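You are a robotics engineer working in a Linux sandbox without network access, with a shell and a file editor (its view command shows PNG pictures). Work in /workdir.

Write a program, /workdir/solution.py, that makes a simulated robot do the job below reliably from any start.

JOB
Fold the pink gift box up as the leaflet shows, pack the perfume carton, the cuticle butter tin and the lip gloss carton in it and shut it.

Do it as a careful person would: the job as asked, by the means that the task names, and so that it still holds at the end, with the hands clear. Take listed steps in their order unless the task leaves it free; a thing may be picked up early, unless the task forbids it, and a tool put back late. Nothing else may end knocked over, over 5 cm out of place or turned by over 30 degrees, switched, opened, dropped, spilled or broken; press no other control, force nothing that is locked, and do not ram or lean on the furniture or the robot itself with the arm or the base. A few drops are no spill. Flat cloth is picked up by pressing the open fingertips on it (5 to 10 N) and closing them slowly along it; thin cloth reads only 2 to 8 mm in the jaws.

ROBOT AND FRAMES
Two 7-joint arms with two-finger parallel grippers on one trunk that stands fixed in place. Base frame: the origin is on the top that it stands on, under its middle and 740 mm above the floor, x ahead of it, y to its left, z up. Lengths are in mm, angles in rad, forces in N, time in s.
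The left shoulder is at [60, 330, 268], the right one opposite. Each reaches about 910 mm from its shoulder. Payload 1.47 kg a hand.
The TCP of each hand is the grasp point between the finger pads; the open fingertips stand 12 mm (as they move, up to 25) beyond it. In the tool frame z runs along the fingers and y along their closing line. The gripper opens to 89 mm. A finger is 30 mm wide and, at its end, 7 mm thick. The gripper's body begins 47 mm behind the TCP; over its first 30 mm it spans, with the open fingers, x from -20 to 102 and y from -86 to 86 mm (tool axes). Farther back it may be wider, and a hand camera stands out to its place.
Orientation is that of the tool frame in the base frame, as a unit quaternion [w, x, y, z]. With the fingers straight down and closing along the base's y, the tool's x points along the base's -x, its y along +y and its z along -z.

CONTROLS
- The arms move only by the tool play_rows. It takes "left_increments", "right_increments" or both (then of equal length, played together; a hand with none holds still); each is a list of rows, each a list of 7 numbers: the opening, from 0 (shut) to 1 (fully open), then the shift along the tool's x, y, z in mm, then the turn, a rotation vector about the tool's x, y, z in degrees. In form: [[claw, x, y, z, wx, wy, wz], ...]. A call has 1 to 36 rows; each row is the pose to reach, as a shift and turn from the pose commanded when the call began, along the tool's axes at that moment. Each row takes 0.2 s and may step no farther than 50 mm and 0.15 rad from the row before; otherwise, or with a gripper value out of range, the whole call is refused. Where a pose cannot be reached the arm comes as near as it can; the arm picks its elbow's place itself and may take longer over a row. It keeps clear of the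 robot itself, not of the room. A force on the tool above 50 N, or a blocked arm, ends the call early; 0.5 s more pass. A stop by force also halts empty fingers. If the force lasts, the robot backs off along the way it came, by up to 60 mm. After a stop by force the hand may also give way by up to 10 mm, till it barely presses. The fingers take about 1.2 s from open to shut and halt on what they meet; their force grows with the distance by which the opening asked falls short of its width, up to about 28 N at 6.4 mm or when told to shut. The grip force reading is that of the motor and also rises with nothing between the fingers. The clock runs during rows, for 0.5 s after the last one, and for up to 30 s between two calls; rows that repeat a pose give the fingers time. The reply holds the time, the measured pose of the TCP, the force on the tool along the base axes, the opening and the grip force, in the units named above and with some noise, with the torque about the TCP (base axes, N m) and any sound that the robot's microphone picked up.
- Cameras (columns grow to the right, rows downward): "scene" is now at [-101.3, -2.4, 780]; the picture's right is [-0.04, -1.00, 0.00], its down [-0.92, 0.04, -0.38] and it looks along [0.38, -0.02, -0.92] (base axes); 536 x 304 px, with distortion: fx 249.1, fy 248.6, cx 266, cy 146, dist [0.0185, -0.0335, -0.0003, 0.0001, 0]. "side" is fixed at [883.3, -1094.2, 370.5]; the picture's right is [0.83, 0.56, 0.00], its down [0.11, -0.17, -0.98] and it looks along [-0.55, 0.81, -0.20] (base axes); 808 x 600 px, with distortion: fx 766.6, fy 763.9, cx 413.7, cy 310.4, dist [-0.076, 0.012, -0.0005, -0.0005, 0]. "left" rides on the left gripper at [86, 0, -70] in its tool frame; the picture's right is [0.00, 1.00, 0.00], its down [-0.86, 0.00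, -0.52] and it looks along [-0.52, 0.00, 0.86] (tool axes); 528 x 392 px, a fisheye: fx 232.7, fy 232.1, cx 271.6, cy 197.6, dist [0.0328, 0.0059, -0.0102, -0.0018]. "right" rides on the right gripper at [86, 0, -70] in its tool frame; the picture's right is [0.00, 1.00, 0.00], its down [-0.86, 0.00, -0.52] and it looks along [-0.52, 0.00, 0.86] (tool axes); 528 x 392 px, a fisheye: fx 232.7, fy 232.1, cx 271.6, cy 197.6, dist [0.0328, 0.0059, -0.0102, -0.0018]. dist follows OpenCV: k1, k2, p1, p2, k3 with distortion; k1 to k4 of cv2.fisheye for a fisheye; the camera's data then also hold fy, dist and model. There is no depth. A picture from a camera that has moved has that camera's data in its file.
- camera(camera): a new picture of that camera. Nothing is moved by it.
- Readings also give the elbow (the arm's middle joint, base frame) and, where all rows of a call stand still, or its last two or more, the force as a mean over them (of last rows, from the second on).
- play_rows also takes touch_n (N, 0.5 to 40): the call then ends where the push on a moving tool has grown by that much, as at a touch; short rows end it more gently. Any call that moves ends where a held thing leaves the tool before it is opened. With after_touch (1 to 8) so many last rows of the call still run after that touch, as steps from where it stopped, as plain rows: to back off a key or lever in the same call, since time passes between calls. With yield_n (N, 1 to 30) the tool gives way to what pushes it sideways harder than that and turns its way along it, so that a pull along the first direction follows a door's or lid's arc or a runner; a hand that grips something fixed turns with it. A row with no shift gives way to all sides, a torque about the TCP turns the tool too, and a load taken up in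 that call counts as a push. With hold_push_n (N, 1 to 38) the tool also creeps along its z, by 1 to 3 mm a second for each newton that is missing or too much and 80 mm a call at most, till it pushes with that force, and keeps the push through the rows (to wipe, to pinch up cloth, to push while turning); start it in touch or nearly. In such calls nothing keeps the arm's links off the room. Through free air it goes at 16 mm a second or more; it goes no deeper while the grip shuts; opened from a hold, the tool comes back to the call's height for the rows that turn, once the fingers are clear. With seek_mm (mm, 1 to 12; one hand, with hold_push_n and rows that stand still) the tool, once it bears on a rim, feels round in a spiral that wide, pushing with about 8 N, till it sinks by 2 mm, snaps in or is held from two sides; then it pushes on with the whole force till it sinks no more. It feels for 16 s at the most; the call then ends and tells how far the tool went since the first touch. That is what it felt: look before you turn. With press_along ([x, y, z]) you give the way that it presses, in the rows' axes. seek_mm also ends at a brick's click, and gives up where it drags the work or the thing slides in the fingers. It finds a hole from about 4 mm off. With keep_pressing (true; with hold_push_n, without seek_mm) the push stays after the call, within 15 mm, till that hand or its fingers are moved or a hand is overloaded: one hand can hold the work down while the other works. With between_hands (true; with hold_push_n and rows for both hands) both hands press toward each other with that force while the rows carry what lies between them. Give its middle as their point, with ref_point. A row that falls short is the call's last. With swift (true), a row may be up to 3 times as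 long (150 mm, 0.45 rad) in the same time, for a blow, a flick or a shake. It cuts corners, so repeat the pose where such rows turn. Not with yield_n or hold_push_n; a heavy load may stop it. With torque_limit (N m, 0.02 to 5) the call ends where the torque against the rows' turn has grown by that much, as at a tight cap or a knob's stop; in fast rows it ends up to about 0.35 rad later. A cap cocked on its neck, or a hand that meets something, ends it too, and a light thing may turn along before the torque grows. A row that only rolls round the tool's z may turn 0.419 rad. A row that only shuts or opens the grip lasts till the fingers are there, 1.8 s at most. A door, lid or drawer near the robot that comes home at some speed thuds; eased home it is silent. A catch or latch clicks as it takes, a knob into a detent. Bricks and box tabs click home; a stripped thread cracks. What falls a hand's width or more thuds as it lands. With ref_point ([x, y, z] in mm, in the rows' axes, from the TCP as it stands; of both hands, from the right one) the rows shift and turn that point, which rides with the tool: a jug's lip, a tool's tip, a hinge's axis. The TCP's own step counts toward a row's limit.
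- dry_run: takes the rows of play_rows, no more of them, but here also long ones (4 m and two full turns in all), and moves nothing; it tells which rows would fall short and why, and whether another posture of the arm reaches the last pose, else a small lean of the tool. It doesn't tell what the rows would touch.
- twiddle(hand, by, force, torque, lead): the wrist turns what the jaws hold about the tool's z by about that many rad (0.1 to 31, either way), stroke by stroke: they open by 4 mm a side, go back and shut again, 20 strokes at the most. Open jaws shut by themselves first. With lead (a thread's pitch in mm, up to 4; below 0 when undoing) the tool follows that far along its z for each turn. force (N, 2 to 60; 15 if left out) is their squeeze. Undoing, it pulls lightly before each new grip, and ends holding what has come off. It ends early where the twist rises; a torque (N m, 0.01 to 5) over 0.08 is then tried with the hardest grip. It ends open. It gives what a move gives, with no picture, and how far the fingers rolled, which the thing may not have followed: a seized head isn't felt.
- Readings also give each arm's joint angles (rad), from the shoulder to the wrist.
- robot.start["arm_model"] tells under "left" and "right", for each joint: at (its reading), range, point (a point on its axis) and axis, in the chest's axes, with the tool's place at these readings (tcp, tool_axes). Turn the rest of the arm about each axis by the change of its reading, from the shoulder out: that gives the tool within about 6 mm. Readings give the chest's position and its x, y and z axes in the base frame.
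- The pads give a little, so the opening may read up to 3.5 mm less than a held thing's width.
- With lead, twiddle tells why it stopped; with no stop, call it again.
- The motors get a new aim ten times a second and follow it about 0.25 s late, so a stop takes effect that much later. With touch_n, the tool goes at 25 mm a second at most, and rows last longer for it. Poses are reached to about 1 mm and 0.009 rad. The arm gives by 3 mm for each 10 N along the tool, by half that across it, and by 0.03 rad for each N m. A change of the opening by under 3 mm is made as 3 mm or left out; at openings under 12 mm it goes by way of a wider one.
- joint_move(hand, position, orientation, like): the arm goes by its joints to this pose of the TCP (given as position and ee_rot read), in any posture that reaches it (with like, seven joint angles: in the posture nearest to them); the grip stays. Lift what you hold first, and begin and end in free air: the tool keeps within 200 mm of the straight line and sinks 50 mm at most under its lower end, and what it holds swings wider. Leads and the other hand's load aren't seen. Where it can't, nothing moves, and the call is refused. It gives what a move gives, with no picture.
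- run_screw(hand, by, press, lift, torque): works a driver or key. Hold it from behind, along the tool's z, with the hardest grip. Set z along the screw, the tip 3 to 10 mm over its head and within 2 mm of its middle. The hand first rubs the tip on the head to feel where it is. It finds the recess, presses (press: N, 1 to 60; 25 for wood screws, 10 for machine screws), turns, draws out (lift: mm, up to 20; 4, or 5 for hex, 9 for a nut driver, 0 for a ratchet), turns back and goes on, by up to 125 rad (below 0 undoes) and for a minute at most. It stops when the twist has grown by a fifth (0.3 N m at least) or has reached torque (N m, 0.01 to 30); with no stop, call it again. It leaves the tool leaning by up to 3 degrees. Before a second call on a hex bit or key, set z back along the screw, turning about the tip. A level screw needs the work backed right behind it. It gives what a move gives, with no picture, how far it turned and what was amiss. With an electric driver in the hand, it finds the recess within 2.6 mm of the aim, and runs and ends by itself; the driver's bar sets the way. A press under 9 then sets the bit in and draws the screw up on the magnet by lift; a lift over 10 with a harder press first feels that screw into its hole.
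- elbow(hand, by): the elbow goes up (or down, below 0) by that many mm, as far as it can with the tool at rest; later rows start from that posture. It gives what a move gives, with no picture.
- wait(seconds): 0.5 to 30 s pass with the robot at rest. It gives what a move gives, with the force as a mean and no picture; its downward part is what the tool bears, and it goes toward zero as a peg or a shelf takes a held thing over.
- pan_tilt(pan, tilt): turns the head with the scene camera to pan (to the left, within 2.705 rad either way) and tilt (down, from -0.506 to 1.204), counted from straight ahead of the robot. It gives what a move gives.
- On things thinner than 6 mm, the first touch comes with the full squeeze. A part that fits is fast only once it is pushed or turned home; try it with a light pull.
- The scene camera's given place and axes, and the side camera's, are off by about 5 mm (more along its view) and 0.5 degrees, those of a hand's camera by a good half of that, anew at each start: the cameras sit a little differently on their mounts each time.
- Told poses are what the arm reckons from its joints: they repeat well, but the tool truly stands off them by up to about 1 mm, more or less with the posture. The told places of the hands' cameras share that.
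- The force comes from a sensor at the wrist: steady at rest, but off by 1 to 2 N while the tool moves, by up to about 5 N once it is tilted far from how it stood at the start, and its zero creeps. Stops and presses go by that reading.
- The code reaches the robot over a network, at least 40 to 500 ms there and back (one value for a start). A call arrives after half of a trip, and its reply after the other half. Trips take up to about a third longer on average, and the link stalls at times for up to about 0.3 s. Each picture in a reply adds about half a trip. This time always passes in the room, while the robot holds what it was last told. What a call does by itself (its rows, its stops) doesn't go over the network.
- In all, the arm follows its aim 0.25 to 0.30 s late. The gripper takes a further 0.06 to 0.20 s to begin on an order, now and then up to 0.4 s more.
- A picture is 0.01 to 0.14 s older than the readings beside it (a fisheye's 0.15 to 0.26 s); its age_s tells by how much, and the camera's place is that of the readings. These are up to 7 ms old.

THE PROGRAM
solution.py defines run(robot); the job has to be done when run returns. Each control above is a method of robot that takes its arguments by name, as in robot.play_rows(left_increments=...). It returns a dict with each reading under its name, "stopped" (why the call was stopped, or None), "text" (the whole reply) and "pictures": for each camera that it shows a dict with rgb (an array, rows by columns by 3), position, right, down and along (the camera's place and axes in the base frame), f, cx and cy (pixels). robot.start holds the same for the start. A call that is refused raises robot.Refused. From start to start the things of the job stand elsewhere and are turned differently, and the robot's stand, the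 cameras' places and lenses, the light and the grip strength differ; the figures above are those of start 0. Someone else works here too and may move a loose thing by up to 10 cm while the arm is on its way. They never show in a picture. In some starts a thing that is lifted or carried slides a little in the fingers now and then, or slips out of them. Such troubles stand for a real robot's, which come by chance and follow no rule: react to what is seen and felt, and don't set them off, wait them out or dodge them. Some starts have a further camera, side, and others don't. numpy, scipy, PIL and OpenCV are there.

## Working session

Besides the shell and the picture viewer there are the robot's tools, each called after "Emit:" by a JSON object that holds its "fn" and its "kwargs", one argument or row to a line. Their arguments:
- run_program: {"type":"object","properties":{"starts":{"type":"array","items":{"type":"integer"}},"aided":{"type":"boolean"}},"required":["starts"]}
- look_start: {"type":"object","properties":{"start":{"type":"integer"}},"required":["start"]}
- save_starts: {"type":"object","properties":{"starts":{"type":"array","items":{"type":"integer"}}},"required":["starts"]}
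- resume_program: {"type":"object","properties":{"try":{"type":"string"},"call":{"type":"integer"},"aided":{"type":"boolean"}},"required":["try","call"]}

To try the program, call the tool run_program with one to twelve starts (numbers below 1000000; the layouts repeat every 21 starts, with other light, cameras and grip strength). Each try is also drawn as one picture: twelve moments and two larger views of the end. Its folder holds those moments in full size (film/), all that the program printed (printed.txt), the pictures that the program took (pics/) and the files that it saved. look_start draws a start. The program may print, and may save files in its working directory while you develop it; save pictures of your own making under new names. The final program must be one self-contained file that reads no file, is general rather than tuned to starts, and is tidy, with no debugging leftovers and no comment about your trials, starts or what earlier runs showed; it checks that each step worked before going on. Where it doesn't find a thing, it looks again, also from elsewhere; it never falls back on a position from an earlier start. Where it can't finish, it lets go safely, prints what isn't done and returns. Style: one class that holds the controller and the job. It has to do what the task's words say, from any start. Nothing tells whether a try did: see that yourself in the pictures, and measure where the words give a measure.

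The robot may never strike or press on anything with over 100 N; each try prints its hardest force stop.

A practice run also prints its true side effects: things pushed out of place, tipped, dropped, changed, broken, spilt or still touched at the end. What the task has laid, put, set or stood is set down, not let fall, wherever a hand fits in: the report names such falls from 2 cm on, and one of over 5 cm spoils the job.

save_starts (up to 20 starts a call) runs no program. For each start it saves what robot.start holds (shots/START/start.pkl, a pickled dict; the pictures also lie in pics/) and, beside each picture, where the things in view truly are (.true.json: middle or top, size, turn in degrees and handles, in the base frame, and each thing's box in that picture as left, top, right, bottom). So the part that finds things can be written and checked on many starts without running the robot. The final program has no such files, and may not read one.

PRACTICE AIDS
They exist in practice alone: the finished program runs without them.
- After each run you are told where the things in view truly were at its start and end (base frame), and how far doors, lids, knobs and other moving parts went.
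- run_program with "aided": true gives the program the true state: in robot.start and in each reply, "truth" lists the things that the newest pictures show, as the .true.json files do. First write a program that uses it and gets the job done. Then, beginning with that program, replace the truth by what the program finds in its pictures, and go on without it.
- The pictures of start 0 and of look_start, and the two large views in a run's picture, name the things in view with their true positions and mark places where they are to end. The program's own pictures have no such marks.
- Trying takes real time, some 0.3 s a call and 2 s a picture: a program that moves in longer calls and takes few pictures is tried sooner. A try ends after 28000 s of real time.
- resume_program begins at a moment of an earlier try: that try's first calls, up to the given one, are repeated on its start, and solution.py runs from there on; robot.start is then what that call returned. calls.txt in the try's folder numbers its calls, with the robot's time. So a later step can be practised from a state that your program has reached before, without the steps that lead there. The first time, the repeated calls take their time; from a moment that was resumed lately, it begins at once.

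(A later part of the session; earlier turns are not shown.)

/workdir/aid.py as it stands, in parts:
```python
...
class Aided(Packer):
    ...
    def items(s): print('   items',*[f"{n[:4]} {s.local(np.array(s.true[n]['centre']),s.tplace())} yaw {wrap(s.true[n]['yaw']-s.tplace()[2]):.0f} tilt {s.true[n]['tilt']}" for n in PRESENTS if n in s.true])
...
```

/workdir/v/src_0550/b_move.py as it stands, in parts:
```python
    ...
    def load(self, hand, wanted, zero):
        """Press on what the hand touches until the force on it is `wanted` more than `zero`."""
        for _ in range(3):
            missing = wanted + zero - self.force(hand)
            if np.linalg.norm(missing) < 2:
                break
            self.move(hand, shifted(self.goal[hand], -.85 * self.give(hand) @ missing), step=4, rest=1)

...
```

View /workdir/runs/074_start21/film.png

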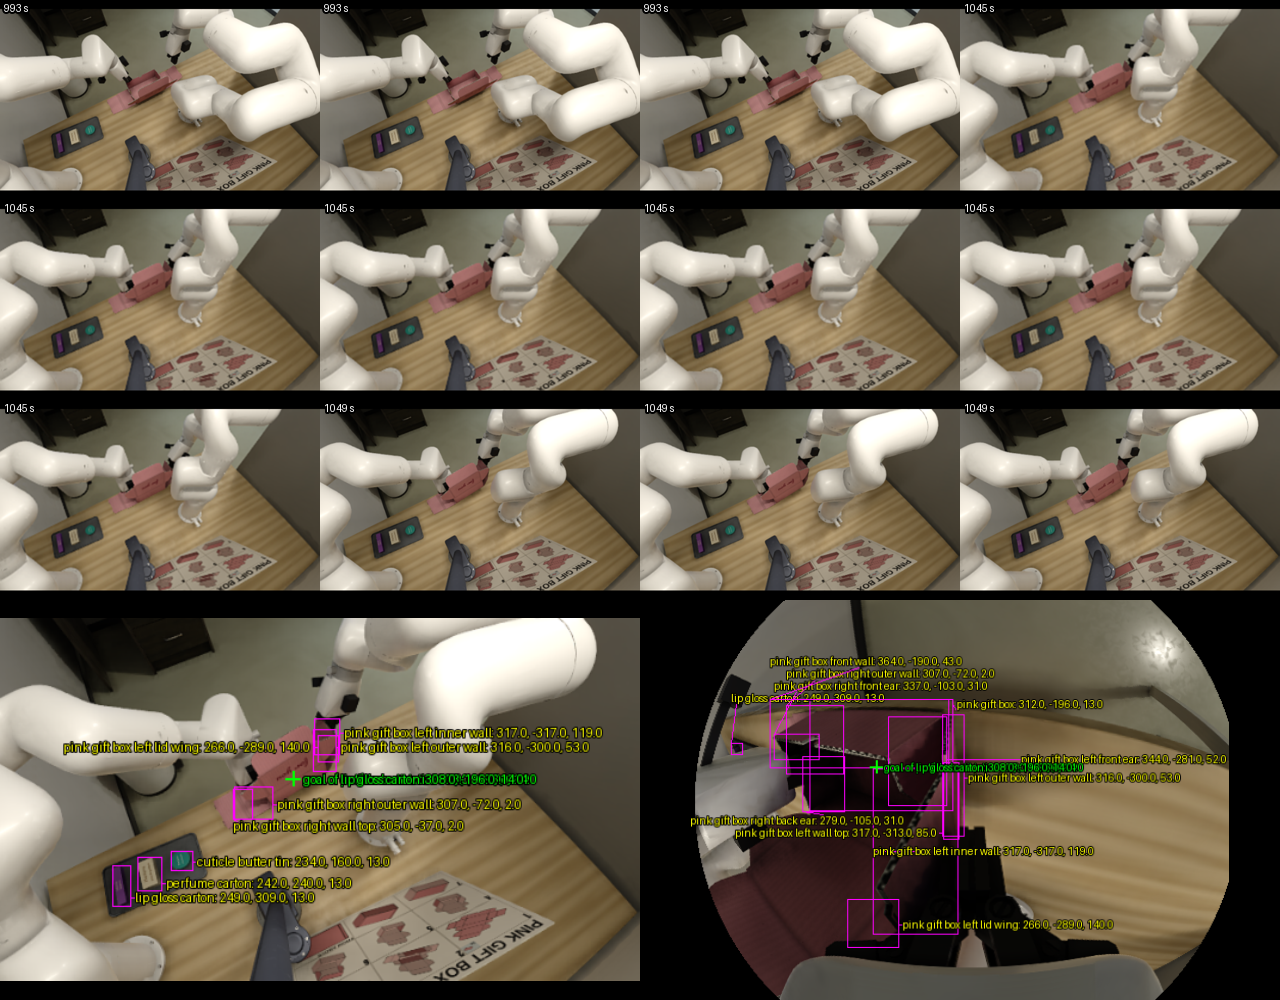

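```bash
cd /workdir; cat aid.py
```

```text
import sys,pickle,time,traceback; sys.path.insert(0,'/workdir')
from job import *
import job
np.set_printoptions(precision=1,suppress=True,linewidth=220)
NAMES={'front wall':'front','back wall':'back','lid':'lid','tuck flap':'tuck'}
for sn,s in (('right',1),('left',-1)):
    for a,b in (('front ear','front ear'),('back ear','back ear'),('outer wall','outer'),('wall top','top'),('inner wall','inner'),('lid wing','wing')): NAMES[sn+' '+a]=(b,s)
def short(k): return k if isinstance(k,str) else ''.join(w[0] for w in k[0].split())+'+-'[k[1]<0]
ENV={9:(((21,71,46.7),(1220,800)),(-74,60,41)),2:(((333,-170,-90),(1220,800)),(395.7,-145.3,-94))}
class Aided(Packer):
    """practice wrapper: logs the truth"""
    quiet=False
    def __init__(s,robot):
        s.t0=time.time(); s.full=open('full.txt','w'); pics=robot.start.setdefault('pictures',{})
        for h in HANDS:
            if h not in pics: pics[h]=pickle.load(open('/workdir/shots/0/start.pkl','rb'))['pictures'][h]
        super().__init__(robot); s.true={}; s.tf={}; s.fresh={}; s.log=[]; s.n=0; s.take(robot.start); s.sounds=[]; s.shown={}
    def take(s,rep):
        tr=rep.get('truth') or []
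        if isinstance(tr,dict): tr=tr.get('things',[])
        s.fresh={}
        for t in tr:
            n=t['name'].replace('pink gift box ',''); s.true[n]=t
            if n in NAMES: s.tf[NAMES[n]]=s.fresh[NAMES[n]]=t['now']
    def call(s,control,**a):
        s.n+=1; rep=super().call(control,**a); s.take(rep)
        s.log.append({k:v for k,v in rep.items() if k not in('pictures','truth','arm_model')})
        for l in rep['text'].split('\n'):
            if not l.startswith(('t:','left_','right_','chest','head','left joints allow','right joints allow','stops so far')) and 'as much as was asked' not in l and l.strip() and control!='camera' and l!='stopped: None': 'hardest' in l or s.say('  !',l[:150],loud='held thing' not in l and 'hardest' not in l and 'stopped in' not in l)
        return rep
    def tplace(s):
        b=s.true['pink gift box']; return np.array([*b['centre'][:2],b['yaw']],float)
    def tstate(s): return np.r_[s.tplace(),[s.tf.get(n,0) for n in CREASES]]
    def err(s,x,names=None):
        e=x-s.tstate(); b=s.local(np.r_[x[:2],0],s.tplace())
        return f'err u{b[0]:+.1f} v{b[1]:+.1f} y{wrap(e[2]):+.1f} '+' '.join(f'{short(n)}={t:.0f}{d:+.0f}' for k,(n,t,d) in enumerate(zip(CREASES,s.tstate()[3:],e[3:])) if abs(d)>2.5 or (names is not None and names[k]))
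    def note(s,*a):
        if a[0]=='plan' and a[1]=='route' and a[3]<1.5: return
        if a[0]=='plan':
            if a[1] not in ('slide',): s.say(*[round(x,1) if isinstance(x,float) else x for x in a[1:]],loud=a[1]=='route' and a[3]>4)
        elif a[0]=='survey': pickle.dump([{k:v for k,v in w.items() if k!='maps'} for w in a[2]],open('surveyviews.pkl','wb')); s.say('survey',np.array(a[1],float).round(2).tolist(),s.table,s.leaflet,s.tray,s.place)
        elif a[0]=='step': s.say('STEP',a[1],loud=False); s.save(f'./at{s.n:04d}.pkl')
        elif a[0]=='view': s.say(' view',a[1],'%.2f %.2f'%(a[2].share,a[2].latest),a[2].count,s.err(a[2].state),loud=False)
        elif a[0]=='sight':
            _,n,sc,fit,view=a; t=s.true.get(n); e=t and np.r_[fit.state[:2]-t['centre'][:2],wrap(2*(fit.state[2]-t['yaw']))/2*(n[0]!='c')]
            s.say(' sight',n[:4],view['name'],'%.2f %.2f'%(sc,fit.share),fit.count,e,t and s.local(np.array(t['centre']),s.tplace()),t and (round(wrap(t['yaw']-s.tplace()[2])),t['tilt']),loud=bool(t and sc>1.3 and fit.share>.45 and abs(e).max()>5))
        elif a[0]=='confirm': s.say(' confirm',a[1],'%.2f'%a[2].share,a[2].count,s.err(a[2].state),loud=a[2].share<.5)
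        elif a[0]=='looked':
            _,views,exp,doubt,fit=a; e=fit.state-s.tstate(); s.say('look',len(views),'%.2f'%fit.share,s.tplace(),s.err(fit.state,doubt[3:]>4),loud=abs(e[:2]).max()>3 or abs(e[3:]).max()>8)
            pickle.dump(dict(views=[{k:v for k,v in w.items() if k!='maps'} for w in views],expected=exp,doubt=doubt,truth=s.tstate(),mounts=s.mounts,mount_doubt=s.mount_doubt,n=s.n,table=s.table),open(f'look{s.n:04d}.pkl','wb'))
        else: s.say(*a,'|',' '.join(f'{short(k)}={v:.0f}' for k,v in s.fresh.items() if abs(v-s.shown.get(k,0))>.8),'|',*[f'{h[0]}{np.round(s.local(s.force(h)+[*s.place[:2],0],s.place))}' for h in HANDS],s.tplace(),loud=False); s.shown.update({k:v for k,v in s.fresh.items() if abs(v-s.shown.get(k,0))>.8})
    def say(s,*a,loud=True):
        print(f'#{s.n} [{time.time()-s.t0:.0f}/{time.process_time():.0f}]'+'*'*bool(loud),*a,file=s.full,flush=True)
        if not s.quiet or loud and s.quiet!=2: print(f'#{s.n}',*a)
    KEEP=('place','folds','table','leaflet','tray','goal','true','tf','n','mounts','mount_doubt','lenses','doubts','presents','hints','packing_sides','packed','busy','locked','creased','clicks','caution','picked')
    def save(s,name): pickle.dump({k:getattr(s,k) for k in s.KEEP if hasattr(s,k)},open(name if '/' in name else f'/workdir/v/{name}.pkl','wb'))
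    def restore(s,name):
        for k,v in pickle.load(open(name if '/' in name else f'/workdir/v/{name}.pkl','rb')).items(): setattr(s,k,v[0] if k=='table' and isinstance(v,tuple) else v)
    def items(s): print('   items',*[f"{n[:4]} {s.local(np.array(s.true[n]['centre']),s.tplace())} yaw {wrap(s.true[n]['yaw']-s.tplace()[2]):.0f} tilt {s.true[n]['tilt']}" for n in PRESENTS if n in s.true])
def main(cls):
    def deco(f):
        def run(robot):
            d=cls(robot)
            try: f(d)
            except (Blocked,Failed) as e: print('BLOCKED',d.n,e,[np.round(d.reading[h+'_joint angles'],2).tolist() for h in HANDS]); print(''.join(traceback.format_exc().split('\n')[3:12:2])[:600])
            pickle.dump(d.log,open('log.pkl','wb'))
        return run
    return deco
def regoal(d):
    d.goal={h:d.measured(h)._replace(o=d.measured(h).o) for h in HANDS}

def whole(d):
    """the whole job; the program's own prints go to the log"""
    import builtins
    d.quiet=2; job.print=lambda *a: d.say('PRINT',*a)
    try: d.work()
    except Exception: d.say('CRASH',traceback.format_exc()[-700:].replace('\n',' | ')); builtins.print('CRASH')
    d.save(f'./at{d.n:04d}.pkl')
```

```bash
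cd /workdir; cat src/b_move.py; for r in runs/072_start*; do python - <<EOF
import pickle,glob
fs=sorted(glob.glob('$r/at*.pkl'))
d=pickle.load(open(fs[-1],'rb')); tf=d['tf']
print('$r',fs[-1][-10:],{(k if isinstance(k,str) else k[0][:6]+str(k[1])):round(v) for k,v in tf.items() if k in('lid','back','front','tuck',('wing',1),('wing',-1))})
EOF
done
```

```text
    # ---- Moving the hands

    def measured(self, hand):
        w, x, y, z = self.reading[hand + '_ee_rot']
        return Pose(np.array(self.reading[hand + '_position']), Rotation.from_quat([x, y, z, w]).as_matrix(),
                    min(self.reading[hand + '_opening'], OPEN))

    def force(self, hand):
        return np.array(self.reading[hand + '_wrist_force'])

    def call(self, control, **arguments):
        try:
            reply = getattr(self.robot, control)(**arguments)
        except self.robot.Refused as refusal:
            raise Blocked(str(refusal))
        if 'left_position' in reply:
            self.reading = reply
        self.clicks += str(reply.get('heard')).count('click')
        self.caution = min(self.caution + 5 * ('leant on' in reply['text']), 20)
        return reply

    def wait(self, seconds):
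        self.call('wait', seconds=seconds)

    def move(self, hand, *poses, step=40., rest=0, **options):
        """Go through poses of the base frame. Returns why the move stopped early, or None."""
        rows, last = [], self.goal[hand]
        for pose in poses:
            swing = Rotation.from_matrix(last.R.T @ pose.R).as_rotvec()
            count = int(np.ceil(max(np.linalg.norm(pose.p - last.p) / step, np.linalg.norm(swing) / .13, 1e-3)))
            rows += [Pose(last.p + (pose.p - last.p) * part, last.R @ Rotation.from_rotvec(swing * part).as_matrix(),
                          pose.o) for part in np.arange(1, count + 1) / count]
            last = pose
        rows += [last] * rest
        while rows:
            stopped, done = self.play(hand, rows[:36], options)
            if stopped and 'held thing' not in stopped:
                return stopped
            rows = rows[done:]
            if stopped and rows:
                return self.move(hand, *rows, step=step, **options)
        return None

    def play(self, hand, rows, options):
        """Play one call's rows and keep track of the pose that the arm is then commanded to."""
        start = self.goal[hand]
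        increments = [[row.o / OPEN, *start.R.T @ (row.p - start.p),
                       *np.degrees(Rotation.from_matrix(start.R.T @ row.R).as_rotvec())] for row in rows]
        reply = self.call('play_rows', **{hand + '_increments': np.array(increments).tolist()}, **options)
        stopped, now = reply['stopped'], self.measured(hand)
        short = 'out of reach' in reply['text']
        touched = bool(stopped) and 'as much as was asked' in stopped
        row = re.match(r'stopped in row (\d+)', stopped or '')
        if touched and row and 'hold_push_n' not in options:
            before, after = ([start] + rows)[int(row[1]) - 1:int(row[1]) + 1]
            way = unit(after.p - before.p)
            self.goal[hand] = after._replace(p=before.p + way * ((now.p - before.p) @ way))
        elif stopped or short:
            self.goal[hand] = now._replace(o=rows[int(row[1]) - 1].o if row else rows[-1].o)
        else:
            self.goal[hand] = rows[-1]._replace(p=now.p) if 'hold_push_n' in options else rows[-1]
        if short or stopped and not touched and 'held thing' not in stopped:
            raise Blocked(stopped or f'the {hand} hand fell short')
        return stopped, int(row[1]) if row else len(rows)

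    def settle(self, hand):
        """In free air the commanded pose is taken to be the measured one, so that small errors do not add up."""
        self.goal[hand] = self.measured(hand)._replace(o=self.goal[hand].o)

    def grip(self, hand, opening):
        self.move(hand, self.goal[hand]._replace(o=opening), rest=1)

    def follow(self, hand, poses, **options):
        """Go through poses of the box frame."""
        return self.move(hand, *(placed(pose, self.place) for pose in poses), **options)

    def touch(self, hand, way, force=2.5):
        """Move slowly by `way` until the hand touches something."""
        if not self.move(hand, shifted(self.goal[hand], way), step=1.5, touch_n=force):
            raise Blocked(f'the {hand} hand found nothing to touch')

    def give(self, hand):
        """Matrix that turns a force on the tool into the distance by which the arm gives."""
        out = unit((self.goal[hand].p - SHOULDER[hand]) * [1, 1, 0])
        axes = np.column_stack([out, np.cross(Z, out), Z])
        return axes @ np.linalg.inv([[1.9, 0, -1], [0, 1.9, 0], [-1, 0, 2.8]]) @ axes.T

    def load(self, hand, wanted, zero):
        """Press on what the hand touches until the force on it is `wanted` more than `zero`."""
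        for _ in range(3):
            missing = wanted + zero - self.force(hand)
            if np.linalg.norm(missing) < 2:
                break
            self.move(hand, shifted(self.goal[hand], -.85 * self.give(hand) @ missing), step=4, rest=1)

    def press(self, hand, force):
        """Come down on what is under the fingertips and keep pressing on it."""
        self.touch(hand, -Z * 18)
        way = unit(-self.give(hand) @ Z)
        self.busy.add(hand)
        self.move(hand, self.goal[hand], rest=10, hold_push_n=float(force * -way[2]), keep_pressing=True,
                  press_along=(self.goal[hand].R.T @ way).tolist())

    def withdraw(self, hand, distance=75.):
        """Draw the hand back along its fingers."""
        self.move(hand, backed(self.goal[hand], distance), rest=1)
        self.settle(hand)
        self.busy.discard(hand)

    def travel(self, hand, pose, then=(), places=None):
        """Go through free air to a pose of the base frame.

        The other hand, if it is free, first makes room for that way, for the poses that follow and for the box at
        the places that they take it to.
        """
        other = OTHER[hand]
        if other not in self.busy:
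            needed = self.posture(hand, self.stack(self.route(hand, pose)[0] + list(then)))[0].reshape(-1, 4)
            if places is not None:
                needed = np.vstack([needed, self.card(0, places[::2])])
            if self.gap(needed, self.posture(other, self.measured(other))[0]) < 75:
                self.stand_aside(other, needed)
        self.fly(hand, *self.route(hand, pose, self.measured(other)))

    def square_up(self, hand):
        """The upper arm's roll drifts from move to move. Bring it back to the posture that the planner reckons with."""
        joints = np.array(self.reading[hand + '_joint angles'])
        if abs(joints[2]) > .3 and self.arm_cost(hand, self.measured(hand))[0] < 3:
            joints[[0, 2]] += np.array([1, -1]) * joints[2]
            with contextlib.suppress(Blocked):
                self.call('joint_move', hand=hand, position=self.reading[hand + '_position'],
                          orientation=self.reading[hand + '_ee_rot'], like=joints.tolist())
            self.settle(hand)
            self.note('square', hand, joints, self.reading[hand + '_joint angles'])

    def fly(self, hand, route, cost):
        self.note('plan', 'route', hand, float(cost))
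        if cost > 9:
            raise Blocked(f'there is no free way for the {hand} hand')
        self.move(hand, *route, step=25 if self.picked else 45, rest=1)
        self.settle(hand)
        self.square_up(hand)
        if np.linalg.norm(self.goal[hand].p - route[-1].p) > .7:
            self.move(hand, route[-1], rest=1)
            self.settle(hand)

runs/072_start21 at0632.pkl {'front': 83, 'back': 81, 'wing1': 0, 'lid': 0, 'tuck': 25, 'wing-1': 0}
runs/072_start24 at0088.pkl {'tuck': 0, 'wing-1': 0, 'lid': 0, 'wing1': 0, 'back': 0, 'front': 0}
runs/072_start27 at0727.pkl {'front': 84, 'back': 81, 'wing1': 0, 'lid': 0, 'wing-1': 0, 'tuck': 25}
runs/072_start28 at0808.pkl {'tuck': 22, 'wing-1': 0, 'lid': 0, 'wing1': 0, 'back': 0, 'front': 84}
runs/072_start29 at0681.pkl {'front': 84, 'back': 78, 'wing1': 0, 'lid': 0, 'wing-1': 0, 'tuck': 25}
runs/072_start31 at0752.pkl {'front': 84, 'back': 80, 'wing1': 0, 'lid': 0, 'wing-1': 0, 'tuck': 24}
runs/072_start33 at1045.pkl {'tuck': 0, 'lid': 0, 'wing1': 1, 'wing-1': 1, 'back': 0, 'front': 0}
runs/072_start36 at0614.pkl {'front': 90, 'back': 90, 'wing1': 0, 'lid': -17, 'tuck': 22, 'wing-1': 0}
```

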